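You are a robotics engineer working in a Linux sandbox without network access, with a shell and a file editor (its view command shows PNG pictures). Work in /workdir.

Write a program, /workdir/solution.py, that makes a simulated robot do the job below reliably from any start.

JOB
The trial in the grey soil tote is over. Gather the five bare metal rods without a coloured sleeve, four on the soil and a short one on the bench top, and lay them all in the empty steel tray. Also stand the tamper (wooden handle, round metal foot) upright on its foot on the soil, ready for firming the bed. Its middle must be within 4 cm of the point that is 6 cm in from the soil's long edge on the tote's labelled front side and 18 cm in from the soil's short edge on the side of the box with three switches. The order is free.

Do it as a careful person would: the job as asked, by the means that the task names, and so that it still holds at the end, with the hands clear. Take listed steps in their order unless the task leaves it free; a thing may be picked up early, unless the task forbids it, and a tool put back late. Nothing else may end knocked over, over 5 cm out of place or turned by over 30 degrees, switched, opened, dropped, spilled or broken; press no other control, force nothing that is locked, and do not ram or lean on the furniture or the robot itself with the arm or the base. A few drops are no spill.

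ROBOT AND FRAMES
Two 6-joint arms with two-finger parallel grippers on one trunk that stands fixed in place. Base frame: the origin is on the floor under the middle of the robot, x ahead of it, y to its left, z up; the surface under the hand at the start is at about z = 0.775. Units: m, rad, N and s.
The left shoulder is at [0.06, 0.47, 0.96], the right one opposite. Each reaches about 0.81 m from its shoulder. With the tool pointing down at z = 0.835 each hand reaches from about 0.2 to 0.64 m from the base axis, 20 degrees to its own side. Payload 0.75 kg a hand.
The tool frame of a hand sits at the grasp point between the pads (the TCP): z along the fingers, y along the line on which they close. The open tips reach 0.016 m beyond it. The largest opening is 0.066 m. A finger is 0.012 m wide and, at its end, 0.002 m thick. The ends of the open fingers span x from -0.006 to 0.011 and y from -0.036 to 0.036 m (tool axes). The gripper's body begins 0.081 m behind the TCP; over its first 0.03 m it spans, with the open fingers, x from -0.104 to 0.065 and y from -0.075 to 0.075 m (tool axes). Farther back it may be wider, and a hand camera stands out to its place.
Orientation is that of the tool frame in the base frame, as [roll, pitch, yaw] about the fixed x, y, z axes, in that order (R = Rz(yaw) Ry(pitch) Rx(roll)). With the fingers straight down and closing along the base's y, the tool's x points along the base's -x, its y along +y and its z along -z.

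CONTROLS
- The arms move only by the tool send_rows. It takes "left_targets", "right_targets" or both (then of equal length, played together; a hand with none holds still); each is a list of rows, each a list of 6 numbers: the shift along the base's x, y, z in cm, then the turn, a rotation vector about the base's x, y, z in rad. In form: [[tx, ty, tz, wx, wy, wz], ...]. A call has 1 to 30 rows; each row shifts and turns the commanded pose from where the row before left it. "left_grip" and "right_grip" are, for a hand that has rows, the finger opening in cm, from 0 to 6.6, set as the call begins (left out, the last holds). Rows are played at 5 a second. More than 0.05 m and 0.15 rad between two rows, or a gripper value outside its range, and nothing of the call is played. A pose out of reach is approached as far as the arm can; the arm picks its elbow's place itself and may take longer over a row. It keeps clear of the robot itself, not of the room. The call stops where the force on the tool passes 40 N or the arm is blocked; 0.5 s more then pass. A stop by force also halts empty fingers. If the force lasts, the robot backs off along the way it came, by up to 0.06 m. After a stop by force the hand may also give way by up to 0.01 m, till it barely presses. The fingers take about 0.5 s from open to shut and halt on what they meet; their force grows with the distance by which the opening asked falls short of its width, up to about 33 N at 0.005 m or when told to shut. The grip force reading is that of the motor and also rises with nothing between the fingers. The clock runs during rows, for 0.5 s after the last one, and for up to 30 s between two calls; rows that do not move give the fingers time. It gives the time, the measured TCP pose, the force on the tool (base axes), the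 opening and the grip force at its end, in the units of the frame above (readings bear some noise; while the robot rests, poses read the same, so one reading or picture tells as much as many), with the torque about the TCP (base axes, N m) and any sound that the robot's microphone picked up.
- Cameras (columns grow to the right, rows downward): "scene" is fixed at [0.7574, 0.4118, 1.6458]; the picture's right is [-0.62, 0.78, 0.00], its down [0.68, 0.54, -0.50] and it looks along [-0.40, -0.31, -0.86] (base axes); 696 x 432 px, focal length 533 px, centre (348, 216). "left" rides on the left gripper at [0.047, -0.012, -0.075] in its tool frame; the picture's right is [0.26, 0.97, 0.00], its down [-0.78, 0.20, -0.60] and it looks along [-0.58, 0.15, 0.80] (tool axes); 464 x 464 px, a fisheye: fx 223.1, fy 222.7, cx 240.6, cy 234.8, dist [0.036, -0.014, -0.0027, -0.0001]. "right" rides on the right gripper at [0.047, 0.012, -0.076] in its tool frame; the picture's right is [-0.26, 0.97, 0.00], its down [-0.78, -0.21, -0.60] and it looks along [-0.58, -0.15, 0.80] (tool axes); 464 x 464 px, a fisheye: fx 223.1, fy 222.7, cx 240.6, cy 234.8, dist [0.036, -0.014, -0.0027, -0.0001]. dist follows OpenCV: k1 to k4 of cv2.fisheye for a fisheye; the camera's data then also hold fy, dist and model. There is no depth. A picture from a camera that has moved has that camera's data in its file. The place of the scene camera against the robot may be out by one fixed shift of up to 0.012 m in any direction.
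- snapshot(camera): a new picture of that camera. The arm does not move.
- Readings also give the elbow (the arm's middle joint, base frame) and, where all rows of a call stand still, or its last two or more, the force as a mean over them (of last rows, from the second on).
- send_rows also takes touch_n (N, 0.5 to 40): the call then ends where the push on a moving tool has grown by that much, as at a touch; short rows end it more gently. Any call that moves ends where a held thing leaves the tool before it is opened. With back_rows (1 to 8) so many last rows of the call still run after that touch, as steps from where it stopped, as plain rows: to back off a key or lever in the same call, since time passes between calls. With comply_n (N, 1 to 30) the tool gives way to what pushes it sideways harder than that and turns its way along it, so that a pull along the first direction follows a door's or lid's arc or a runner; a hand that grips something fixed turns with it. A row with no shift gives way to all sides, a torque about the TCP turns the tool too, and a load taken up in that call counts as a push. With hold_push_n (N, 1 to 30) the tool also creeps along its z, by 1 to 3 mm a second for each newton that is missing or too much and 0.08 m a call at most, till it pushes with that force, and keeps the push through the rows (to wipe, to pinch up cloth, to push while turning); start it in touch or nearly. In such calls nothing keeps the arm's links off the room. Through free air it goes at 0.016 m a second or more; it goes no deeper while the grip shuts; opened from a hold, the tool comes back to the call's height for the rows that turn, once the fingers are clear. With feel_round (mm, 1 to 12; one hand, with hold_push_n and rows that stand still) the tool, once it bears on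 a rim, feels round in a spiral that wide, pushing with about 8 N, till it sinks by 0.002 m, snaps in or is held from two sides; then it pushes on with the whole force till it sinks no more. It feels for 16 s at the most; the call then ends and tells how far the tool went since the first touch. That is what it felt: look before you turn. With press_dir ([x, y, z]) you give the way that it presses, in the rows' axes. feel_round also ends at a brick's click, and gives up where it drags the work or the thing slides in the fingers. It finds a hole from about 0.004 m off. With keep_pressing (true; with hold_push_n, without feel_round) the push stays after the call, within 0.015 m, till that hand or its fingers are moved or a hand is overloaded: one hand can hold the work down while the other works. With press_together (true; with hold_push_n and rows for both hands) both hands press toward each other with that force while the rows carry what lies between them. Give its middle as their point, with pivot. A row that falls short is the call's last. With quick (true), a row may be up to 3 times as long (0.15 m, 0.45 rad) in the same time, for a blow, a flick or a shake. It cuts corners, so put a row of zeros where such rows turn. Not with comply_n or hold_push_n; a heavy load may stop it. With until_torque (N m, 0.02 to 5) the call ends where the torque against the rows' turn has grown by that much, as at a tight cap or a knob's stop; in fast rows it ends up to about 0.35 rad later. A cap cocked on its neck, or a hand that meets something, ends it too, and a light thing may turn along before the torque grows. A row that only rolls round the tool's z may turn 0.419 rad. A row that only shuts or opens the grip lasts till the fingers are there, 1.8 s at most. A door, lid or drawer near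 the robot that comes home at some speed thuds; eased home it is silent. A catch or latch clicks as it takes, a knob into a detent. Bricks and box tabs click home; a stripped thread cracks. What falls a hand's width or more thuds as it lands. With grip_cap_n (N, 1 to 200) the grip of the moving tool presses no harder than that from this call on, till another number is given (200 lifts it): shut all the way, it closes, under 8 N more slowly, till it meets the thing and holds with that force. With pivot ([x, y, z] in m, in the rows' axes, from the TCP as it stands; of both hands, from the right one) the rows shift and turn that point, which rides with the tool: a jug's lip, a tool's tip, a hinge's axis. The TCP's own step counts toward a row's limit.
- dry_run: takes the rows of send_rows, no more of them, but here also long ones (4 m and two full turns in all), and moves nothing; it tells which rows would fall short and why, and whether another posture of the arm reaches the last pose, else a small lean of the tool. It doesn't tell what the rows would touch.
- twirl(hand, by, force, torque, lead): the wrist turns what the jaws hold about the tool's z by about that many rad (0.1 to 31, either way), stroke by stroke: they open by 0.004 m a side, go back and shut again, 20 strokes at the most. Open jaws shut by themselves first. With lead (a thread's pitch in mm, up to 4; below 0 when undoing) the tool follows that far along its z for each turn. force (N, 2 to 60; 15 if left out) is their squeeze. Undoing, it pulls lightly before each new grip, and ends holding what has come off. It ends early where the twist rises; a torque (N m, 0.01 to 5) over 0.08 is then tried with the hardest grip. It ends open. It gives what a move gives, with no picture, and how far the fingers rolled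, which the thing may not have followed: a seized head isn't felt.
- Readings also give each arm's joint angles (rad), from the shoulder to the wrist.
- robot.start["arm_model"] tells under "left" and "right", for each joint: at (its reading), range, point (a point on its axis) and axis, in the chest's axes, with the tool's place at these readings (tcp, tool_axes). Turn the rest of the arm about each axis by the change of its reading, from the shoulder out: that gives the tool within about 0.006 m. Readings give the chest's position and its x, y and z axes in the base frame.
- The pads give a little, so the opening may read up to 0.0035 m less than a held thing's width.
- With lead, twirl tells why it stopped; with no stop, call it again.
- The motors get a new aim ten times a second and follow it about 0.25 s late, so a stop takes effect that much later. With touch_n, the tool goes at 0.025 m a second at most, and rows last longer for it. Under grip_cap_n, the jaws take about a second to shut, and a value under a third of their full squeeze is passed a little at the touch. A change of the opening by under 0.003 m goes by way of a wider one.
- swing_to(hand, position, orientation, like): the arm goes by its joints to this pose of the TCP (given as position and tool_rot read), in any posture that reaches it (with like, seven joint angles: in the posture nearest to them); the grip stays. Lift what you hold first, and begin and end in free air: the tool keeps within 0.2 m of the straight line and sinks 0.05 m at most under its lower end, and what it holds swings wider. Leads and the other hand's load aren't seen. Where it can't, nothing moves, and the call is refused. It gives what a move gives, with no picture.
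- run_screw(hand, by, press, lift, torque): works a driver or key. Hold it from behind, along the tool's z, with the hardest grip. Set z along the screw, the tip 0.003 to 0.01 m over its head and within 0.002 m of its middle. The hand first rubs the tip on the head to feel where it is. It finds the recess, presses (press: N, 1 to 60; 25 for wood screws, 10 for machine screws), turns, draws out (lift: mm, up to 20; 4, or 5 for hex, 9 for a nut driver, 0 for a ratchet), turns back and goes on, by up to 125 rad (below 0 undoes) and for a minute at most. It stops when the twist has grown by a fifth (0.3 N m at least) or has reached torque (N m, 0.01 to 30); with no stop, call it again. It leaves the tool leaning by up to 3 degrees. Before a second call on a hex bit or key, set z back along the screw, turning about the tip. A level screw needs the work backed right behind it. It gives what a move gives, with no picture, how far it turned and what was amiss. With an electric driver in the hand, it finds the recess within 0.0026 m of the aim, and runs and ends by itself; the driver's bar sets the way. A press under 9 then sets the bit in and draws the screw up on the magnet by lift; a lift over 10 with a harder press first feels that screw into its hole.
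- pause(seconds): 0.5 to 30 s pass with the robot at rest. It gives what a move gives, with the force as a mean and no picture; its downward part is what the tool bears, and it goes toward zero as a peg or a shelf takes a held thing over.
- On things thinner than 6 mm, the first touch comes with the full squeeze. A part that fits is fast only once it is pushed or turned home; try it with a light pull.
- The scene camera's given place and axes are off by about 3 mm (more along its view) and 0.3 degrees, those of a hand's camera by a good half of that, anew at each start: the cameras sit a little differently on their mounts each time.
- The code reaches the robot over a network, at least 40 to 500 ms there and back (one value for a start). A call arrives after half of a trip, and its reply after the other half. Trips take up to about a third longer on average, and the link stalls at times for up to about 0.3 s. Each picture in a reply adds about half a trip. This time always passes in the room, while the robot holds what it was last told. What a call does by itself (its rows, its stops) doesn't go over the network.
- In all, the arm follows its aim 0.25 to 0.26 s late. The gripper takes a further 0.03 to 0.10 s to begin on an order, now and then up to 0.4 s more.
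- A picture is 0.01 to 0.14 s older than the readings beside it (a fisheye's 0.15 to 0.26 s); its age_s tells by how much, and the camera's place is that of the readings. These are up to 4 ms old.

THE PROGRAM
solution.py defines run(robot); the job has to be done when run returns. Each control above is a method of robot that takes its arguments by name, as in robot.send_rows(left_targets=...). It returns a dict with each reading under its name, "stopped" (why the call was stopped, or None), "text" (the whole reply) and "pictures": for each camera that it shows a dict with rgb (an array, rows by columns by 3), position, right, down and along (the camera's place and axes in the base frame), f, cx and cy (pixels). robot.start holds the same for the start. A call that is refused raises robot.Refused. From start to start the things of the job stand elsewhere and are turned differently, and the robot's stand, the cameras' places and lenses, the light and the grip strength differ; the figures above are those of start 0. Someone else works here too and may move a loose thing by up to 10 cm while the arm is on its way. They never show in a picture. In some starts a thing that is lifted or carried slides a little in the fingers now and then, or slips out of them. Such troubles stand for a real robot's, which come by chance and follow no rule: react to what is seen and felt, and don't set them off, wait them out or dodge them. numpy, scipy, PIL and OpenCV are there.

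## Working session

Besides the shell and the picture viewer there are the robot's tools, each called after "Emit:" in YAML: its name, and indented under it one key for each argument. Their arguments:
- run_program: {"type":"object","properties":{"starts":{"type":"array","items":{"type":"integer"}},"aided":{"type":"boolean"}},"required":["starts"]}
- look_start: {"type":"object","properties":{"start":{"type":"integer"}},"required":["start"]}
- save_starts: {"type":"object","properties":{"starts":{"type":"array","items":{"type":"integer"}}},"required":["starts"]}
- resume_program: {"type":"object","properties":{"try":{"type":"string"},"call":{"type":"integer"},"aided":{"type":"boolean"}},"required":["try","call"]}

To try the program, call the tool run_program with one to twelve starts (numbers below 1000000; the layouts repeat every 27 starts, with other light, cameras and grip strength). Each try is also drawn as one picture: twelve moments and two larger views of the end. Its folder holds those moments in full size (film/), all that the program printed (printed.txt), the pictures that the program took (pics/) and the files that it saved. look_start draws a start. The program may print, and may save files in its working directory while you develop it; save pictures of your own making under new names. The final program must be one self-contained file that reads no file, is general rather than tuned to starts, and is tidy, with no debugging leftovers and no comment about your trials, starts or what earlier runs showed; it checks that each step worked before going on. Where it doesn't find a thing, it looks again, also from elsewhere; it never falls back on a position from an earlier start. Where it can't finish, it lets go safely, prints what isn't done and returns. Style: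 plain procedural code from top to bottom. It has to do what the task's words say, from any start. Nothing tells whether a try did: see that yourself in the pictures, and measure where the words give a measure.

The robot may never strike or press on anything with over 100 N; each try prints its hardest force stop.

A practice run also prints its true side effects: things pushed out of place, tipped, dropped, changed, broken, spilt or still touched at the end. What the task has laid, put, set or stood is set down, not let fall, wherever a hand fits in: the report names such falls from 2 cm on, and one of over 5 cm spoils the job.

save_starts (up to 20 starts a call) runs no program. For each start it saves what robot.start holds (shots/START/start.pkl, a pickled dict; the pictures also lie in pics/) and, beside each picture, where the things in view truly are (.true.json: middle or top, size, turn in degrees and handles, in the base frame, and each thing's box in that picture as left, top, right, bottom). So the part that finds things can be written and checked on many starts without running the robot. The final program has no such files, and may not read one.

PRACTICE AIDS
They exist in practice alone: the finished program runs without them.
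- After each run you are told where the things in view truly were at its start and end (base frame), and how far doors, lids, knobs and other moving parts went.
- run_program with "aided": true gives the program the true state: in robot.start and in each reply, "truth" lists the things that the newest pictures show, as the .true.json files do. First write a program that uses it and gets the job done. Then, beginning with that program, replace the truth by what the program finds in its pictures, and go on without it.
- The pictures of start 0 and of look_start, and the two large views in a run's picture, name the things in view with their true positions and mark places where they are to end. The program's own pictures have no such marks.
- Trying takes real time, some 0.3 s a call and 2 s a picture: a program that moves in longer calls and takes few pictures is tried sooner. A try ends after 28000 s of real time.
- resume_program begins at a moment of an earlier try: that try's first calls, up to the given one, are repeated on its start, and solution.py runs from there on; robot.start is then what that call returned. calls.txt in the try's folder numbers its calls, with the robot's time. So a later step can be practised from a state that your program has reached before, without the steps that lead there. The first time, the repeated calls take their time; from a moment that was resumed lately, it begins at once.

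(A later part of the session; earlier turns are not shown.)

```bash
cd /workdir && cat src/h_job.py src/x_dev.py
```

```text
# ---------------------------------------------------------------- looking round

def merged(old, new):
    """A rod by its newer sighting, with the ends that this one doesn't show taken from the older."""
    place, ends_seen = new['place'].copy(), list(new['ends_seen'])
    if not all(ends_seen) and np.cos(place[2] - old['place'][2]) < 0 and old['length'] > new['length']:
        place[2] += np.pi
        ends_seen.reverse()
    was = to_local(old['place'], place)[0] + np.array([-0.5, 0.5]) * old['length']
    ends = np.array([-0.5, 0.5]) * new['length']
    ends = np.where(ends_seen, ends, [min(ends[0], was[0]), max(ends[1], was[1])])
    place[:2] += ends.mean() * heading(place[2])
    return dict(new, place=place, length=ends[1] - ends[0], ends_seen=ends_seen,
                strength=max(old['strength'], new['strength']))


def mismatch(one, other):
    """How far apart two sightings of a rod are: under 1 if it may just have rolled a little."""
    turn = wrap(one['place'][2] - other['place'][2], np.pi)
    return np.linalg.norm(np.r_[to_local(one['place'], other['place']), turn] / [0.07, 0.03, 0.35])


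def same_rod(one, other):
    return (min(rod_distance(one['place'], other), rod_distance(other['place'], one)) < 0.012
            and abs(wrap(one['place'][2] - other['place'][2], np.pi)) < 0.25)


def rods_missing(world):
    return ROD_COUNT - len(world['laid']) - sum(rod['length'] > SURE_LENGTH for rod in world['loose'])


def see_tray(world, picture):
    """Bring the place of the tray and of what lies in it up to date.  Tells whether the picture shows the tray."""
    old = world['tray']
    tray, quality = find_tray(picture, world['tote'], old) if old is not NOWHERE else (old, 0)
    if quality < 0.4:
        tray, quality = max((tray, quality), find_tray(picture, world['tote']), key=lambda found: found[1])
    log('   tray', np.round(tray, 3), round(quality, 2))  # DEV
    tray[2] = old[2] + wrap(tray[2] - old[2], np.pi)
    moved = np.linalg.norm(tray[:2] - old[:2]) > 0.025 or abs(tray[2] - old[2]) > 0.15
    if quality < (0.36 if moved and old is not NOWHERE else 0.3):
        return False
    if moved or picture['located']:
        world['tray'] = tray
        for rod in world['laid'] + [rod for rod in world['loose'] if rod['ground'] == TRAY_FLOOR]:
            rod['place'] = np.r_[to_world(to_local(rod['place'], old), tray), rod['place'][2] + tray[2] - old[2]]
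    return True


def see_laid_rods(world, picture):
    """Follow the laid rods to where they have rolled.  Gives the other rods in the tray, which nobody set down there."""
    found, laid = find_laid_rods(picture, world), world['laid']
    misses = np.array([[mismatch(old, new) for new in found] for old in laid]).reshape(len(laid), len(found))
    pairs = {i: j for i, j in zip(*linear_sum_assignment(np.minimum(misses, 1))) if misses[i, j] < 1}
    for i, rod in enumerate(laid):
        rod['seen'] = i in pairs
        if rod['seen'] and picture['located']:
            rod['place'] = found[pairs[i]]['place']
    log('   in tray', [dev_rod(rod) for rod in found], [rod['seen'] for rod in laid])  # DEV
    return [rod for j, rod in enumerate(found) if j not in pairs.values()]


def add_loose(world, rod, located):
    log('   rod', dev_rod(rod))  # DEV
    known = [other for other in world['loose'] if same_rod(rod, other) or not located and mismatch(rod, other) < 1]
    if not known:
        world['loose'].append(rod)
    elif located:
        known[0].update(merged(known[0], rod))


def search_areas(world, picture):
    """The middle and the half sizes of the area on each ground in which a picture is searched."""
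    front = to_world(np.array([-TOTE_RIM[0] - 0.2, 0.0]), world['tote'])
    if 'hand_axes' in picture:
        return {SOIL: (world['tote'][:2], (0.2, 0.29)), BENCH: ((front[0], picture['position'][1]), (0.22, 0.3))}
    return {SOIL: (world['tote'][:2], (0.2, 0.29)), BENCH: (front, (0.22, 0.44))}


def see_tamper(world, picture, areas):
    """Bring the tamper's place up to date.  Tells whether the picture shows it in one of these areas."""
    tamper = max((find_tamper(picture, world['tote'], ground, *area) for ground, area in areas.items()),
                 key=lambda found: found['quality'])
    log('   tamper', dev_tamper(tamper), tamper['ground'], round(float(tamper['quality']), 2))  # DEV
    if tamper['quality'] > 0.44:
        world['tamper'] = tamper
    return tamper['quality'] > 0.44


def take_in(world, picture):
    """Add what a picture shows of the things that are still sought."""
    areas = search_areas(world, picture)
    if 'tray' in world['sought'] and see_tray(world, picture):
        world['sought'].remove('tray')
    if 'tamper' in world['sought'] and see_tamper(world, picture, areas):
        world['sought'].remove('tamper')
    for ground, area in areas.items():
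        for rod in find_rods(picture, world, ground, *area, 0.0015):
            if all(rod['ends_seen']) or abs(to_local(rod['place'], world['tote'])[1]) < 0.4:
                add_loose(world, rod, picture['located'])
    if 'tray' not in world['sought'] and np.linalg.norm(picture['position'][:2] - world['tray'][:2]) < (0.2 if 'hand_axes' in picture else 9):
        strays = see_laid_rods(world, picture)
        if rods_missing(world) > 0:
            for rod in [rod for rod in strays if rod['strength'] > 0.45]:
                add_loose(world, rod, picture['located'])
    while rods_missing(world) < 0 and not all(rod['seen'] for rod in world['laid']):
        world['laid'].pop(max(i for i, rod in enumerate(world['laid']) if not rod['seen']))


def park(robot, arm, world):
    if np.linalg.norm(arm['pose'][:3] - PARKED[arm['side']][:3]) > 0.05:
        travel(robot, arm, world, PARKED[arm['side']], WIDE_OPEN)


def free_hand(robot, arms, world, side):
    """The arm of this side, with the other one out of its way."""
    park(robot, arms['right' if side == 'left' else 'left'], world)
    return arms[side]


def look_at(robot, arm, world, spot, z=1.05, yaws=np.linspace(-1.5, 1.5, 13)):
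    travel(robot, arm, world, view_pose(arm, spot, z, yaws), None if arm['load'] else WIDE_OPEN)
    return hand_picture(robot, arm, world)


def scene_picture(robot):
    raw = robot.snapshot(camera='scene')['pictures']['scene']
    return dict(prepared(raw, colour_cast(raw)), located=True)


def survey(robot, arms, world):
    """With the hands out of the way, find everything anew.  What the scene camera misses, the hands' cameras seek."""
    for arm in arms.values():
        park(robot, arm, world)
    world.update(scene=scene_picture(robot), loose=[], sought={'tray', 'tamper'})
    take_in(world, world['scene'])
    lookouts = [(side, to_world(np.array(spot), world['tote'])) for side, spot in LOOKOUTS]
    for side, spot in [('left', world['tray'])] * (world['tray'] is not NOWHERE) + lookouts:
        if world['sought'] or rods_missing(world) > 0:
            take_in(world, look_at(robot, free_hand(robot, arms, world, side), world, spot))


# ---------------------------------------------------------------- picking up and setting down

def pad_place(pose):
    return pose[:2] + (tool_axes(pose) @ PAD)[:2]


def close_on(robot, arm, grasp, narrowest, widest):
    """From above a pose, go down and grip.  Unless the fingers meet something that wide, they let go and rise again."""
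    gripped = False
    if settle(robot, arm, above(grasp, 0.026), 0.002, 0.007) and sink(robot, arm, above(grasp, -0.003)) < 0.013:
        opening = arm['gap']
        log('   down', np.round(1000 * (arm['pose'] - grasp), 1))  # DEV
        gripped = set_fingers(robot, arm, 0) and narrowest < arm['gap'] < widest
        if not gripped:
            set_fingers(robot, arm, opening)
    if not gripped:
        glide(robot, arm, [above(arm['pose'], 0.06)], 0.015)
    return gripped


def take_load(arm, balls):
    axes = tool_axes(arm['pose'])
    arm['load'] = [((centre - arm['pose'][:3]) @ axes, radius) for centre, radius in balls]


def let_go(robot, arm, opening):
    """Take the pressure off, open the fingers by this much and draw them away."""
    arm['load'] = []
    play(robot, arm, [[0, 0, 0.3, 0, 0, 0]])
    play(robot, arm, [[0, 0, 0.1, 0, 0, 0]] * 3, arm['gap'] + opening)
    glide(robot, arm, [above(arm['pose'], 0.07)], 0.018)


def set_down(robot, arm, pose, opening, slack):
    """From above a pose, lower the load till it rests there and let go.  Tells whether that was done."""
    if settle(robot, arm, above(pose, 0.03), 0.004, 0.008) and touch_down(robot, arm, pose[2]):
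        log('   down', np.round(1000 * (arm['pose'] - pose), 1))  # DEV
        if arm['pose'][2] < pose[2] + slack:
            let_go(robot, arm, opening)
            return True
    if arm['load']:
        glide(robot, arm, [above(arm['pose'], 0.05)], 0.015)
    return False


def put_back(robot, arm, world, grasp):
    """Set a load that can't be delivered down where it was taken from, or else right where the hand is."""
    if arm['load'] and travel(robot, arm, world, above(grasp, 0.06), may_lean=0.5):
        set_down(robot, arm, grasp, 0.03, 0.05)
    if arm['load']:
        touch_down(robot, arm, BENCH)
        let_go(robot, arm, 0.03)


def whole(rod):
    """The rod, with an end that was hidden put where a rod of the usual length would have it."""
    extra = max(ROD_LENGTH - rod['length'], 0) * (not all(rod['ends_seen']))
    shift = extra / 2 * (int(rod['ends_seen'][0]) - int(rod['ends_seen'][1]))
    return dict(rod, place=rod['place'] + np.r_[shift * heading(rod['place'][2]), 0], length=rod['length'] + extra)


def opening_for(world, rod):
    """The fingers' opening for a rod: wider where its neighbours leave room."""
    room = spacing(rod_lines(rod['place'][None, :2], rod['place'][2:], 0.06), neighbours(world, rod))[0]
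    return float(np.clip(2 * room - 0.06, ROD_OPENING, ROD_OPENING + 0.007))


def see_rod_again(robot, arm, world, rod, grasp):
    """Go near a rod and look at it.  Gives where it is now, or None."""
    if rod['ground'] == TRAY_FLOOR:
        picture = look_at(robot, arm, world, world['tray'], 1.0)
        if not see_tray(world, picture):
            return None
        found = [new for new in see_laid_rods(world, picture) if picture['located'] and mismatch(new, rod) < 1] + [rod]
    elif travel(robot, arm, world, raised(arm, grasp, grasp[2] + 0.095, 1.0), WIDE_OPEN):
        picture = hand_picture(robot, arm, world)
        found = find_rods(picture, world, rod['ground'], rod['place'][:2], (0.13, 0.13), 0.001)
        found = [new for new in found if new['length'] > SURE_LENGTH and
                 not any(mismatch(new, other) < mismatch(new, rod) for other in neighbours(world, rod))]
        found.sort(key=lambda new: mismatch(new, rod))
    else:
        return None
    log('   again', [dev_rod(r) for r in found])  # DEV
    return (merged(rod, found[0]) if mismatch(found[0], rod) < 1 else found[0]) if found else None


def pick_rod(robot, arm, world, rod, grasp):
    """Grip a rod and lift it.  Gives how it lies in the hand, or None."""
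    for _ in range(3):
        seen = see_rod_again(robot, arm, world, rod, grasp)
        if seen is None:
            return None
        rod.update(seen)
        opening, before = opening_for(world, rod), grasp
        grasp, cost = plan_rod_grasp(arm, world, whole(rod), opening, before)
        log('   grasp', np.round(grasp, 3), round(cost, 2), dev_rod(rod))  # DEV
        if cost >= FORBIDDEN:
            return None
        if np.linalg.norm(grasp[:2] - before[:2]) < 0.025 and abs(grasp[3] - before[3]) < 0.3:
            break
    else:
        return None
    if rod['ground'] == TRAY_FLOOR and not travel(robot, arm, world, above(grasp, 0.08)):
        return None
    widest = 0.028 if misses_near(world, arm['side'], rod['place']) or rod['ground'] == TRAY_FLOOR else 0.02
    if not (settle(robot, arm, above(grasp, 0.05), 0.006, 0.012, opening) and close_on(robot, arm, grasp, 0.01, widest)):
        return None
    world['loose'] = [other for other in world['loose'] if other is not rod]
    rod, pose = whole(rod), arm['pose']
    shift = (pad_place(pose) - rod['place'][:2]) @ heading(pose[3])
    line = rod_lines((pad_place(pose) - shift * heading(pose[3]))[None], pose[3:4], rod['length'] - 0.02)[0]
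    take_load(arm, [(np.r_[spot, rod['ground'] + ROD_AXIS], 0.013) for spot in line])
    near_wall = rod['ground'] == SOIL and outside(line, world['tote'], TOTE_MOUTH).max() > -0.035
    glide(robot, arm, [pose + np.r_[near_wall * 0.008 * unit(world['tote'][:2] - pose[:2]), 0.055, 0, 0, 0]], 0.015)
    return dict(length=max(rod['length'], 0.11), shift=shift, pitch=pose[5], grasp=pose)


def move_rod(robot, arm, world, rod, grasp):
    """Carry a rod into the tray.  Tells whether it was then seen there."""
    held = pick_rod(robot, arm, world, rod, grasp)
    if held is None:
        return False
    for attempt in range(3):
        if not arm['load']:
            return False
        lay, cost = plan_lay(arm, world, held)
        if outside(lay, world['tray'], TRAY_RIM) < 0:
            picture = look_at(robot, arm, world, world['tray'], 1.0 + 0.03 * attempt, lay[3:4])
            if arm['slipped'] or not see_tray(world, picture):
                continue
            lay, cost = plan_lay(arm, world, held)
        log('   lay', np.round(lay, 3), round(cost, 2))  # DEV
        if (cost < FORBIDDEN and travel(robot, arm, world, above(lay, 0.075))
                and set_down(robot, arm, lay, 0.02, 0.014 + 0.012 * attempt)):
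            if outside(lay, world['tray'], TRAY_RIM) > 0:
                return False
            middle = pad_place(lay) - held['shift'] * heading(lay[3])
            world['laid'].append(dict(place=np.r_[middle, lay[3]], length=held['length'], seen=False))
            picture = look_at(robot, arm, world, world['tray'], 1.02)
            if see_tray(world, picture):
                see_laid_rods(world, picture)
            return world['laid'][-1]['seen']
    put_back(robot, arm, world, held['grasp'])
    return False


def tamper_in_place(world):
    tamper = world['tamper']
    return (tamper is not None and 'tamper' not in world['sought'] and not tamper['lying']
            and np.linalg.norm(tamper['foot'] - tamper_goal(world)) < 0.025)


def handle_place(tamper):
    return tamper['foot'] + HANDLE_GRIP * tamper['axis']


def pick_tamper(robot, arm, world, grasp):
    """Grip the tamper's handle and lift it.  Gives how it hangs in the hand, or None."""
    for _ in range(4):
        before = world['tamper']
        if not travel(robot, arm, world, above(grasp, 0.05) - np.r_[0.055 * tool_axes(grasp)[:, 2], 0, 0, 0], WIDE_OPEN):
            return None
        area = {before['ground']: (handle_place(before)[:2], (0.12, 0.12))}
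        if not see_tamper(world, hand_picture(robot, arm, world), area):
            return None
        tamper = world['tamper']
        shift = handle_place(tamper) - handle_place(before)
        if np.linalg.norm(shift) < 0.015 and tamper['axis'] @ before['axis'] > 0.98:
            break
        grasp, cost = plan_tamper_grasp(arm, world)
        log('   grasp', np.round(grasp, 3), round(cost, 2))  # DEV
        if cost >= FORBIDDEN:
            return None
    else:
        return None
    if not close_on(robot, arm, grasp + np.r_[shift, 0, 0, 0], 0.02, 0.036):
        return None
    take_load(arm, tamper_balls(tamper))
    world['tamper'], pose = None, arm['pose']
    down = -tamper['axis'] @ tool_axes(pose)
    held = dict(foot=(tamper['foot'] - pose[:3]) @ tool_axes(pose) * [1, 0, 1], pitch=np.arctan2(down[0], down[2]), grasp=pose)
    glide(robot, arm, [above(pose, 0.05)], 0.015)
    return held


def move_tamper(robot, arm, world, grasp):
    """Stand the tamper on the soil.  Tells whether it was then seen standing at its goal."""
    held = pick_tamper(robot, arm, world, grasp)
    if held is None:
        return False
    for _ in range(3):
        if not arm['load']:
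            return False
        stand, cost = plan_standing(arm, world, held['foot'], held['pitch'])
        log('   stand', np.round(stand, 3), round(cost, 2), np.round(held['foot'], 3), round(held['pitch'], 2))  # DEV
        if cost >= FORBIDDEN or not travel(robot, arm, world, above(stand, 0.07), may_lean=0.5):
            continue
        hand_picture(robot, arm, world)
        if set_down(robot, arm, stand, 0.04, 0.04):
            foot = stand[:3] + tool_axes(stand) @ held['foot']
            foot[2] = ground_under(foot, world)
            world['tamper'] = dict(foot=foot, axis=UP, ground=foot[2], lying=False)
            return see_tamper(world, hand_picture(robot, arm, world), {foot[2]: (foot[:2], (0.12, 0.12))}) and tamper_in_place(world)
    put_back(robot, arm, world, held['grasp'])
    return False


# ---------------------------------------------------------------- the job

def spot_of(thing):
    return thing['foot'] if 'foot' in thing else thing['place']


def best_hand(arms, world, thing):
    """How to take up a rod or the tamper: cost, side, thing and grasp.  None if neither hand can."""
    ways = []
    for side, detour in (('left', 0), ('right', DETOUR)):
        misses = len(misses_near(world, side, spot_of(thing)))
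        if misses < MOST_MISSES and all(way['cost'] > detour for way in ways):
            if thing is world['tamper']:
                grasp, cost = plan_tamper_grasp(arms[side], world)
            else:
                grasp, cost = plan_rod_grasp(arms[side], world, whole(thing), opening_for(world, thing))
                cost += detour
            if cost < FORBIDDEN:
                ways.append(dict(cost=cost + 2 * misses, side=side, thing=thing, grasp=grasp))
    return min(ways, key=lambda way: way['cost'], default=None)


def next_carry(arms, world):
    """What to carry next: first the rods on the soil, which cover the tamper's goal, then whatever has room round it."""
    rods = [rod for rod in world['loose'] if rod['length'] > SURE_LENGTH or rods_missing(world) > 0]
    rods.sort(key=lambda rod: -rod['strength'] * rod['length'])
    room = (ROD_COUNT - len(world['laid'])) * ('tray' not in world['sought'])
    ways = sorted(filter(None, [best_hand(arms, world, rod) for rod in rods[:room]]), key=lambda way: way['cost'])
    urgent = [way for way in ways if way['thing']['ground'] != BENCH and way['thing']['length'] > SURE_LENGTH]
    if urgent:
        return min(urgent, key=lambda way: way['cost'] - 10 * way['thing']['place'][1])
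    if 'tamper' not in world['sought'] and not tamper_in_place(world) and not (ways and ways[0]['cost'] < 1):
        ways.insert(0, best_hand(arms, world, world['tamper']))
    return next(filter(None, ways), None)


def carry(robot, arms, world, way):
    """Carry one thing.  Tells whether it was then seen in its place."""
    arm, thing = free_hand(robot, arms, world, way['side']), way['thing']
    spot, laid = spot_of(thing), len(world['laid'])
    log('STEP', way['side'], 'tamper' if thing is world['tamper'] else dev_rod(thing), np.round(way['grasp'], 3), round(way['cost'], 2))  # DEV
    if thing is world['tamper']:
        worked = move_tamper(robot, arm, world, way['grasp'])
    else:
        worked = move_rod(robot, arm, world, thing, way['grasp'])
    if not worked and not arm['slipped'] and len(world['laid']) == laid:
        world['misses'].append((way['side'], spot, way['grasp']))
    arm['slipped'] = False
    return worked


def wake(robot, side):
    """An arm's state, with the arm brought out of the scene camera's view of the bench."""
    arm = dict(side=side, offset=np.zeros(3), slack=np.zeros(3), located=False, load=[], slipped=False,
               cast=colour_cast(robot.start['pictures'][side]))
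    take_readings(arm, robot.start)
    glide(robot, arm, [PARKED[side]], 0.04, WIDE_OPEN)
    return arm


def report(world):
    undone = []
    if len(world['laid']) < ROD_COUNT:
        undone.append(f"{ROD_COUNT - len(world['laid'])} of the rods not laid in the tray")
    if not tamper_in_place(world):
        undone.append('the tamper not stood at its place on the soil')
    print('Not done: ' + '; '.join(undone) + '.' if undone else 'Done: the rods lie in the tray and the tamper stands on the soil.')


def run(robot):
    dev_start(robot)  # DEV
    arms = {side: wake(robot, side) for side in ('right', 'left')}
    scene = scene_picture(robot)
    tote, quality = find_tote(scene)
    log('   tote', np.round(tote, 3), round(quality, 2))  # DEV
    world = dict(tote=tote, edge=find_bench_edge(scene, tote), tray=NOWHERE, tamper=None, loose=[], laid=[], misses=[])
    dev_resume(robot, world, scene)  # DEV
    survey(robot, arms, world)
    surveyed = True
    for _ in range(MOST_STEPS):
        way = next_carry(arms, world)
        if way is None and surveyed:
            break
        surveyed = way is None or not carry(robot, arms, world, way)
        if surveyed:
            log('SURVEY')  # DEV
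            survey(robot, arms, world)
    for arm in arms.values():
        park(robot, arm, world)
    report(world)


DEV = dict(truth={}, count=0, prefill=True)  # DEV
def log(*words):  # DEV
    with open('log.txt', 'a') as file: print(*words, file=file)  # DEV
def dev_start(robot):  # DEV
    np.set_printoptions(suppress=True, linewidth=250)  # DEV
    if 'left' not in (robot.start.get('pictures') or {}) or 'right' not in robot.start['pictures']:  # DEV
        robot.start['pictures'] = {side: robot.snapshot(camera=side)['pictures'][side] for side in ('left', 'right')}  # DEV
    dev_truth(robot.start)  # DEV
def dev_truth(reply):  # DEV
    for t in reply.get('truth') or []:  # DEV
        if 'centre' in t and 'yaw' in t and 'tilt' in t and 'sleeved' not in t['name']:  # DEV
            now = np.r_[np.array(t['centre']) * 1000, t['yaw'], t['tilt']]  # DEV
            if t['name'] not in DEV['truth'] or np.abs(now - DEV['truth'][t['name']]).max() > 2.5:  # DEV
                DEV['truth'][t['name']] = now  # DEV
                log('          TRUE', t['name'], now)  # DEV
def dev_rod(r):  # DEV
    return '(%.0f %.0f %.0f L%.0f w%.0f s%.2f %s g%.3f)' % (r['place'][0] * 1000, r['place'][1] * 1000, np.degrees(wrap(r['place'][2])), r['length'] * 1000, r.get('width', 0) * 1000, r.get('strength', 0), ''.join('yn'[not e] for e in r.get('ends_seen', [])), r.get('ground', 0))  # DEV
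def dev_tamper(t):  # DEV
    return None if t is None else '(%s %s)' % (np.round(t['foot'] * 1000), np.round(t['axis'], 2))  # DEV
def dev_move(arm, reply, rows, options):  # DEV
    p = arm['pose']  # DEV
    log('  %5.1f %s n%d' % (reply['time'], arm['side'][0], len(rows)), np.round(p[:3] * 1000).astype(int), np.round(np.degrees(p[3:])).astype(int), 'L%.3f' % posture(arm, p)[0], 'F', np.round(reply[arm['side'] + '_contact_force']).astype(int), 'g%.1f' % (arm['gap'] * 1000), 'HP' if 'hold_push_n' in options else '', ('STOP ' + reply['stopped'][11:70]) if reply['stopped'] else '', [l for l in reply['text'].split('\n') if l and not l.startswith(('left', 'right', 'time', 'chest', 'stop'))] or '')  # DEV
    dev_truth(reply)  # DEV
def dev_look(arm, picture, world, ok):  # DEV
    import pickle  # DEV
    DEV['count'] += 1  # DEV
    log('      look%d' % DEV['count'], 'off', np.round(arm['offset'] * 1000, 1), 'slack', np.round(np.degrees(arm['slack']), 1), DEV.get('reg'), '' if ok else 'NOT LOCATED')  # DEV
    keep = {k: v for k, v in picture.items() if k not in ('brown', 'wood', 'log', 'lit')}  # DEV
    pickle.dump(dict(picture=keep, lit=picture['lit'] > 0.5, cast=arm['cast'], load=arm['load'], pose=arm['pose'], ok=ok, truth=dict(DEV['truth']), world={k: v for k, v in world.items() if k != 'scene'}), open('look%02d.pkl' % DEV['count'], 'wb'))  # DEV
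def dev_resume(robot, world, scene):  # DEV
    if robot.start['time'] > 1 and DEV.get('prefill'):  # DEV
        see_tray(world, scene)  # DEV
        world['laid'] = [dict(rod, seen=True) for rod in find_laid_rods(scene, world)]  # DEV
        world['laid'] += [dict(place=NOWHERE.copy(), length=0.1, seen=True)] * 0  # DEV
```

```bash
cd /workdir && cat src/c_find.py src/d_rods.py src/e_register.py && cat build.sh
```

```text
# ---------------------------------------------------------------- finding things

def silhouette(view, places, rings, per_side, hole=False):
    """Outline in a top view of a body spanned by rings (shape, z), for many places at once."""
    forward, sideways = heading(places[:, 2])[:, None], across(places[:, 2])[:, None]
    edge = None
    for shape, z in rings:
        local, normals = outline(shape, per_side)
        normals = normals[:, :1] * forward + normals[:, 1:] * sideways
        points = slide(places[:, None, :2] + local[:, :1] * forward + local[:, 1:] * sideways,
                       view['eye'], z, view['z'])
        if edge is not None:
            farther = ((points - edge) * normals).sum(-1, keepdims=True) > 0
            points = np.where(farther != hole, points, edge)
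        edge = points
    return edge, normals


def rise(view, image, seen, points, normals, width):
    """Mean rise of an image across an outline, counted where both sides of it are seen."""
    signed = np.dstack([image, seen]).astype(np.float32)
    beyond, within = at(view, signed, points + width * normals), at(view, signed, points - width * normals)
    return ((beyond[..., 0] - within[..., 0]) * np.minimum(beyond[..., 1], within[..., 1]) ** 2).mean(-1)


def blurred(view, image, size):
    return cv2.GaussianBlur(image.astype(np.float32), (0, 0), size / view['step'])


def find_tote(picture):
    """Place (x, y, yaw) of the tote, a grey band between the brown bench and the brown soil."""
    view = top_view(picture, (0.7, 0.1), (0.5, 0.75), RIM, 0.002)
    place, spans, steps = (0.75, 0.1, 0.0), (0.2, 0.36, 0.6), (0.012, 0.018, 0.05)
    for width, rounds in ((0.008, 2), (0.003, 3)):
        brown = blurred(view, view['brown'], width / 2)

        def score(places):
            outer = silhouette(view, places, [(TOTE_RIM, RIM), (TOTE_BASE, BENCH)], (18, 10))
            inner = silhouette(view, places, [(TOTE_MOUTH, RIM), (TOTE_BED, SOIL)], (18, 10), hole=True)
            return rise(view, brown, view['lit'], *outer, width) - rise(view, brown, view['lit'], *inner, width)

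        place, quality = best_place(score, place, spans, steps, rounds)
        spans, steps = (0.012, 0.012, 0.04), (0.003, 0.003, 0.01)
    return place, quality


def find_bench_edge(picture, tote):
    """A place on the bench's front edge, with its x pointing across the bench."""
    front = to_world(np.array([-TOTE_RIM[0] - 0.35, 0.0]), tote)
    view = top_view(picture, front, (0.3, 0.7), BENCH, 0.003)
    brown, along = blurred(view, view['brown'], 0.003), np.linspace(-0.6, 0.6, 80)[:, None]

    def score(lines):
        normals = heading(lines[:, 1])[:, None]
        return rise(view, brown, view['lit'], front + lines[:, :1, None] * normals + along * across(lines[:, 1])[:, None],
                    normals, 0.008)

    (offset, yaw), _ = best_place(score, (0, tote[2]), (0.2, 0.1), (0.004, 0.01), 2)
    return np.r_[front + offset * heading(yaw), yaw]


def find_tray(picture, tote, near=None):
    """Place (x, y, yaw of the long side) of the tray: grey on brown, with a sharp rim."""
    front = to_world(np.array([-TOTE_RIM[0] - 0.2, 0.0]), tote)
    view = top_view(picture, front if near is None else near[:2], (0.38, 0.7) if near is None else (0.22, 0.22),
                    TRAY_TOP, 0.002 if near is None else 0.001)
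    seen = view['lit'] & (clear_of_tote(view, tote) > 0.002)
    light = view['log'].mean(-1)
    line = np.clip(4 * np.abs(blurred(view, light, 0.001) - blurred(view, light, 0.003)), 0, 0.5) * seen
    if near is None:
        place, spans, steps = (*front, 0.0), (0.16, 0.48, np.pi / 2), (0.01, 0.01, 0.08)
    else:
        place, spans, steps = near, (0.024, 0.024, 0.16), (0.004, 0.004, 0.04)
    for width, rounds in ((0.008, 2), (0.003, 4)):
        brown, rim = blurred(view, view['brown'], width / 2), blurred(view, line, width / 2)
        filled = blurred(view, view['brown'] * seen, 0.01)

        def score(places):
            edge, normals = silhouette(view, places, [(TRAY_RIM, TRAY_TOP), (TRAY_BASE, BENCH)], (10, 16))
            top = silhouette(view, places, [(TRAY_RIM, TRAY_TOP)], (10, 16))[0] - 0.002 * normals
            return (rise(view, brown, seen, edge, normals, width) + at(view, rim, top).mean(-1)
                    - 0.5 * at(view, filled, top[:, ::3] - 0.035 * normals[:, ::3]).mean(-1))

        place, quality = best_place(score, place, spans, steps, rounds)
        spans, steps = (0.012, 0.012, 0.08), (0.003, 0.003, 0.02)
    return place, quality


def disc(size, step):
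    count = int(size / step) | 1
    return cv2.getStructuringElement(cv2.MORPH_ELLIPSE, (count, count))


def bar_filter(view, yaw, offset, width):
    """Kernel that averages over a bar 0.07 m long, set sideways by offset."""
    ticks = np.arange(-round(0.04 / view['step']), round(0.04 / view['step']) + 1) * view['step']
    local = to_local(np.stack(np.meshgrid(ticks, ticks, indexing='ij'), -1), np.array([0, 0, yaw]))
    kernel = np.clip((width / 2 - np.abs(local[..., 1] - offset)) / view['step'] + 0.5, 0, 1)
    kernel *= np.abs(local[..., 0]) < 0.035
    return (kernel / kernel.sum()).astype(np.float32)


def measure_rod(view, metal, seen, place):
    """Trace the rod that passes through a place: middle, direction (head to tip), length.  None if it is no rod."""
    along, sideways = np.arange(-0.16, 0.1601, 0.002), np.arange(-0.024, 0.0241, 0.0005)
    local = np.stack(np.meshgrid(along, sideways, indexing='ij'), -1)
    centre, axis = len(along) // 2, len(sideways) // 2
    for _ in range(3):
        points = to_world(local, place)
        strip, known = at(view, metal, points), at(view, seen.astype(np.float32), points) > 0.9
        on_rod = np.convolve(strip[:, axis - 8:axis + 9].mean(1), np.ones(3) / 3, 'same') > 0.45
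        first, last = centre - np.argmin(on_rod[centre::-1]) + 1, centre + np.argmin(on_rod[centre:]) - 1
        if last - first < 20:
            return None
        rows = np.arange(first, last + 1)
        edges = []
        for half, sure in ((strip[rows, axis::-1], known[rows, axis::-1]), (strip[rows, axis:], known[rows, axis:])):
            index = np.argmax(half < 0.5, axis=1)
            found = (index > 6) & sure[np.arange(len(rows)), np.minimum(index + 2, axis)]
            edges.append(np.where(found, (index - 0.5) * 0.0005, np.nan))
        sight = np.r_[view['eye'][:2] - place[:2], view['eye'][2] - view['z']]
        stretch = np.hypot(1, sight[:2] @ across(place[2]) / sight[2])
        widths, middles = (edges[0] + edges[1]) / stretch, (edges[1] - edges[0]) / 2
        if np.isfinite(middles).sum() < 12:
            middles = np.where(np.isfinite(edges[0]), SHAFT * stretch - edges[0], edges[1] - SHAFT * stretch)
        good = np.isfinite(middles)
        if good.sum() < 12:
            return None
        line = least_squares(lambda k: k[0] + k[1] * along[rows][good] - middles[good], [0, 0],
                             loss='cauchy', f_scale=0.0007).x
        middle = (along[first] + along[last]) / 2
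        ends_seen = [known[max(first - 3, 0), axis], known[min(last + 3, len(along) - 1), axis]]
        place = np.r_[to_world(np.array([middle, line[0] + line[1] * middle]), place), place[2] + np.arctan(line[1])]
    width = np.nanmedian(widths) if np.isfinite(widths).any() else 2 * SHAFT
    bulk = [np.nan_to_num(widths[part], nan=width + 0.003).mean() for part in (slice(5, 17), slice(-17, -5))]
    if bulk[1] > bulk[0]:
        place[2] += np.pi
        ends_seen.reverse()
    return dict(place=place, length=along[last] - along[first], width=width, ends_seen=ends_seen)


def rod_distance(points, rod):
    """Level distance from points to a rod's axis."""
    local = np.abs(to_local(points, rod['place']))
    return np.hypot(np.maximum(local[..., 0] - rod['length'] / 2, 0), local[..., 1])


def clear_of_tamper(view, tamper):
    """Which points of a top view the tamper doesn't hide."""
    clear = np.ones_like(view['lit'])
    for centre, radius in tamper_balls(tamper) if tamper else []:
        clear &= np.linalg.norm(slide(view['points'], view['eye'], view['z'], centre[2]) - centre[:2], axis=-1) > radius
    return clear


def find_rods(picture, world, ground, middle, half, step):
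    """The bare rods that lie on the soil or on the bench: grey bars on brown."""
    view = top_view(picture, middle, half, ground + ROD_AXIS, step)
    seen = view['lit'] & (clear_of_tote(view, world['tote']) > 0.001) & clear_of_tamper(view, world['tamper'])
    if ground == BENCH:
        seen &= to_local(slide(view['points'], view['eye'], view['z'], BENCH), world['edge'])[..., 0] > 0.004
        for z in (BENCH, TRAY_TOP):
            seen &= outside(slide(view['points'], view['eye'], view['z'], z), world['tray'], TRAY_RIM) > 0.003
    grey = ((view['brown'] < 0.5) & seen).astype(np.uint8)
    seen &= cv2.dilate(cv2.morphologyEx(grey, cv2.MORPH_OPEN, disc(0.065, step)), disc(0.008, step)) == 0
    metal = (np.clip(1.5 - 2 * view['brown'], 0, 1) * seen).astype(np.float32)
    yaws = np.arange(0, np.pi, np.pi / 30)
    ridges = np.array([cv2.filter2D(metal, -1, bar_filter(view, yaw, 0, 0.012) - bar_filter(view, yaw, 0.016, 0.005) / 2
                                    - bar_filter(view, yaw, -0.016, 0.005) / 2, borderType=cv2.BORDER_CONSTANT)
                       for yaw in yaws])
    strength, rods = ridges.max(0), []
    for _ in range(14):
        peak = np.unravel_index(np.argmax(strength), strength.shape)
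        if strength[peak] < 0.42:
            break
        place = np.r_[view['points'][peak][:2], yaws[np.argmax(ridges[:, peak[0], peak[1]])]]
        rod = measure_rod(view, metal, seen, place)
        if rod is not None:
            shortest = 0.085 if all(rod['ends_seen']) else 0.05
            fresh = all(rod_distance(rod['place'], other) > 0.01 for other in rods)
            if shortest < rod['length'] < 0.17 and 0.008 < rod['width'] < 0.028 and fresh:
                rods.append(dict(rod, ground=ground, strength=strength[peak]))
            strength[rod_distance(view['points'], rod) < 0.014] = 0
        strength[rod_distance(view['points'], dict(place=place, length=0.05)) < 0.012] = 0
    return rods


def find_laid_rods(picture, world):
    """The rods in the tray: bars warmer in colour than its floor and, where a hand's camera sees it glare, darker."""
    tray = world['tray']
    view = top_view(picture, tray[:2], (0.16, 0.16), TRAY_FLOOR + ROD_AXIS, 0.001)
    seen = view['lit'] & clear_of_tamper(view, world['tamper']) & (clear_of_tote(view, world['tote']) > 0.003)
    seen &= outside(view['points'], tray, TRAY_RIM) < -0.008
    shade = 3.5 * (view['log'][..., 2] - view['log'][..., 0]) + ('hand_axes' in picture) * view['log'].mean(-1)
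    layers = np.dstack([blurred(view, shade, 0.001), seen]).astype(np.float32)
    local = (view['points'][..., :2] - tray[:2]).astype(np.float32)
    places, spots, edges = [], [], []
    for yaw in np.arange(0, np.pi, np.pi / 60):
        points = to_world(local, np.r_[tray[:2], yaw].astype(np.float32))
        turned, known = np.moveaxis(at(view, layers, points), -1, 0)
        slope = np.gradient(turned, axis=1) * (known > 0.99)
        slope /= np.abs(slope) + 0.02
        sides = [np.roll(cv2.dilate(way * slope, np.ones((1, 5))), -10 * way, axis=1) for way in (-1, 1)]
        strength = cv2.blur(np.minimum(*[cv2.blur(side, (1, 115)) for side in sides]), (3, 15))
        for row, column in np.argwhere((strength == cv2.dilate(strength, np.ones((41, 9)))) & (strength > 0.3)):
            rows, columns = np.arange(row - 57, row + 58) % len(local), (column + np.array([[-10], [10]])) % len(local)
            if outside(points[rows, column], tray, TRAY_BASE).max() < -0.003:
                places.append(np.r_[points[row, column], yaw].astype(float))
                spots.append(points[rows, columns])
                edges.append([side[rows, column] for side in sides])
    rods, spots, edges = [], np.array(spots), np.array(edges)
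    while len(edges) and len(rods) < ROD_COUNT:
        strength = edges.mean(-1).min(-1)
        if strength.max() < 0.38:
            break
        rods.append(dict(place=places[np.argmax(strength)], length=ROD_LENGTH, ends_seen=[True, True],
                         ground=TRAY_FLOOR, strength=strength.max()))
        edges *= rod_distance(spots, rods[-1]) > 0.0135
    return rods


def tamper_balls(tamper):
    """The tamper as a chain of balls (centre, radius)."""
    foot, axis = tamper['foot'], tamper['axis']
    side = np.cross(axis, [1, 0, 0] if axis[2] > 0.7 else UP)
    side /= np.linalg.norm(side)
    ring = [np.cos(a) * side + np.sin(a) * np.cross(axis, side) for a in np.arange(0, 2 * np.pi, np.pi / 6)]
    balls = [(foot + 0.006 * axis + 0.027 * spoke, 0.011) for spoke in ring] + [(foot + 0.006 * axis, 0.02)]
    balls += [(foot + height * axis, 0.009) for height in np.arange(0.02, HANDLE_FROM, 0.01)]
    return balls + [(foot + height * axis, HANDLE_RADIUS + 0.001) for height in np.arange(HANDLE_FROM + 0.01, 0.126, 0.01)]


def tamper_places(places, ground, lying):
    """Feet and axes of tampers that stand or lie with the point at which they are gripped over these places."""
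    slant = LYING_SLANT if lying else 0.0
    axes = np.c_[np.sin(slant) * heading(places[:, 2]), np.full(len(places), np.cos(slant))]
    grips = np.c_[places[:, :2], np.full(len(places), ground + (LYING_GRIP if lying else HANDLE_GRIP))]
    return grips - HANDLE_GRIP * axes, axes


def tamper_fit(picture, feet, axes):
    """How well a picture shows tampers with these feet and axes: a wooden handle on a grey disc."""
    feet, axes = feet[:, None], axes[:, None]

    def look(name, points):
        return sample(picture[name], project(picture, points))

    handle = feet + np.linspace(HANDLE_FROM + 0.006, TAMPER_HEIGHT - 0.012, 7)[:, None] * axes
    side = unit(np.cross(axes, handle - picture['position']))
    ends = feet + np.array([HANDLE_FROM - 0.014, TAMPER_HEIGHT + 0.012])[:, None] * axes
    wooden = (sum(look('wood', handle + 0.008 * way * side) - look('wood', handle + 0.021 * way * side)
                  for way in (-1, 1)).mean(-1) / 2 - 0.15 * look('wood', ends).sum(-1))
    level, angles = unit(np.cross(axes, UP + [1e-6, 0, 0])), np.arange(0.1, 2 * np.pi, np.pi / 8)[:, None]
    spokes = np.cos(angles) * level + np.sin(angles) * np.cross(axes, level)
    rim = feet + FOOT_HEIGHT / 2 * axes + FOOT_RADIUS * spokes
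    normals = unit(np.cross(np.cross(axes, spokes), rim - picture['position']))
    normals *= np.sign((normals * spokes).sum(-1, keepdims=True))
    rim += FOOT_HEIGHT / 2 * np.sign((normals * axes).sum(-1, keepdims=True)) * axes
    grey = (1 - look('brown', rim - 0.004 * normals)) * look('lit', rim - 0.004 * normals)
    if 'hand_axes' in picture:
        grey *= ~behind_fingers(picture, rim)
    return 0.55 * wooden + (grey * (0.1 + 0.35 * look('brown', rim + 0.004 * normals))).mean(-1)


def find_tamper(picture, tote, ground, middle, half):
    """The tamper, standing or lying on this ground, and how well it fits the picture."""
    found = []
    for lying in (False, True):
        def score(places):
            feet, axes = tamper_places(places, ground, lying)
            inside = np.maximum(outside(feet, tote, TOTE_BED), outside(places, tote, TOTE_BED))
            beside = np.minimum(outside(feet, tote, TOTE_BASE), outside(places, tote, TOTE_BASE))
            likely = (inside < 0.01 if ground == SOIL else beside > -0.005)
            grips = feet + HANDLE_GRIP * axes
            likely &= sample(picture['wood'], project(picture, grips)) > 0.2
            if 'hand_axes' in picture:
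                likely &= np.linalg.norm(grips - picture['position'], axis=1) < 0.5
            scores = np.zeros(len(places))
            if likely.any():
                scores[likely] = tamper_fit(picture, feet[likely], axes[likely])
            return scores

        place, quality = best_place(score, (*middle, 0), (*half, np.pi * lying), (0.006, 0.006, 0.2), 4)
        feet, axes = tamper_places(place[None], ground, lying)
        found.append(dict(foot=feet[0], axis=axes[0], ground=ground, lying=lying, quality=quality))
    return max(found, key=lambda tamper: tamper['quality'] - 0.03 * tamper['lying'])


# ---------------------------------------------------------------- where the hand truly is

def grain(view, tote):
    """The fine texture of the brown ground in a top view (zero elsewhere), and where that ground is."""
    ground = (view['brown'] > 0.5) & view['lit'] & (clear_of_tote(view, tote) > 0.004)
    ground = cv2.morphologyEx(ground.astype(np.uint8), cv2.MORPH_CLOSE, np.ones((3, 3)))
    ground = cv2.erode(ground, np.ones((3, 3))).astype(np.float32)
    layers = np.dstack([view['log'].mean(-1), 2 * (view['log'][..., 1] - view['log'][..., 2])]) * ground[..., None]
    fine, coarse = [blurred(view, layers, size) / (blurred(view, ground, size)[..., None] + 1e-4)
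                    for size in (0.0015, 0.008)]
    return np.clip(fine - coarse, -0.2, 0.2) * ground[..., None], ground


def shifted(picture, change):
    """The picture with its camera shifted by change[:3] and turned by change[3:]."""
    turn = Rotation.from_rotvec(change[3:]).as_matrix()
    return dict(picture, position=picture['position'] + change[:3], axes=picture['axes'] @ turn.T,
                hand_axes=turn @ picture['hand_axes'])


def match_ground(picture, scene, tote, reach):
    """Patches of ground in both pictures: their directions in the hand camera, their places and their likeness."""
    sights, places, likeness = [], [], []
    step, size = 0.0015, 14
    slack = int(np.ceil(reach / step))
    for z in (BENCH, SOIL_GRAIN):
        half = min(0.3, 1.7 * (picture['position'][2] - z) + 0.03)
        view = top_view(picture, picture['position'][:2], (half, half), z, step)
        mine, my_ground = grain(view, tote)
        theirs, their_ground = grain(top_view(scene, picture['position'][:2], (half, half), z, step), tote)
        theirs = np.pad(theirs, ((slack, slack), (slack, slack), (0, 0)))
        for row in range(size, len(mine) - size, size):
            for column in range(size, len(mine) - size, size):
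                patch = np.s_[row - size:row + size + 1, column - size:column + size + 1]
                if my_ground[patch].mean() < 0.45 or their_ground[patch].mean() < 0.35:
                    continue
                window = theirs[row - size:row + size + 1 + 2 * slack, column - size:column + size + 1 + 2 * slack]
                fits = cv2.matchTemplate(window, mine[patch], cv2.TM_CCORR_NORMED)
                i, j = np.unravel_index(np.argmax(fits), fits.shape)
                if fits[i, j] < 0.3 or min(i, j) == 0 or max(i, j) == 2 * slack:
                    continue
                fraction = [(a - c) / (2 * (a - 2 * b + c) - 1e-9) for a, b, c in (fits[i - 1:i + 2, j], fits[i, j - 1:j + 2])]
                point = view['points'][row, column]
                sights.append(picture['axes'] @ (point - picture['position']))
                places.append(point + step * np.array([i - slack + fraction[0], j - slack + fraction[1], 0]))
                likeness.append(fits[i, j])
    return np.array(sights), np.array(places), np.array(likeness)


def register(picture, scene, tote, doubt):
    """Correct a hand camera's place by the ground's texture as the scene camera sees it.  None if too little matches."""
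    change = np.zeros(6)
    for reach, scales in ((doubt, (0.015, 0.007, 0.003)), (0.007, (0.003, 0.002))):
        sights, places, likeness = match_ground(shifted(picture, change), scene, tote, reach)
        DEV['reg'] = len(places)  # DEV
        if len(places) < 10:
            return None

        def misses(trial):
            camera = shifted(picture, trial)
            rays = sights @ camera['axes']
            depth = (places[:, 2] - camera['position'][2]) / rays[:, 2]
            return (camera['position'] + rays * depth[:, None] - places)[:, :2]

        for scale in np.repeat(scales, 3):
            weights = likeness / (1 + (np.linalg.norm(misses(change), axis=1) / scale) ** 2)
            change = least_squares(lambda trial: np.r_[(misses(trial) * weights[:, None]).ravel() / 0.002,
                                                       trial[:3] / (doubt / 4), trial[3:] / doubt], change).x
    agreeing = np.linalg.norm(misses(change), axis=1) < 0.003
    DEV['reg'] = (int(agreeing.sum()), len(agreeing))  # DEV
    return shifted(picture, change) if agreeing.sum() >= 10 and agreeing.mean() > 0.5 else None
#!/bin/bash
cd /workdir && cat src/[a-z]_*.py > ${1:-sol.py}
```

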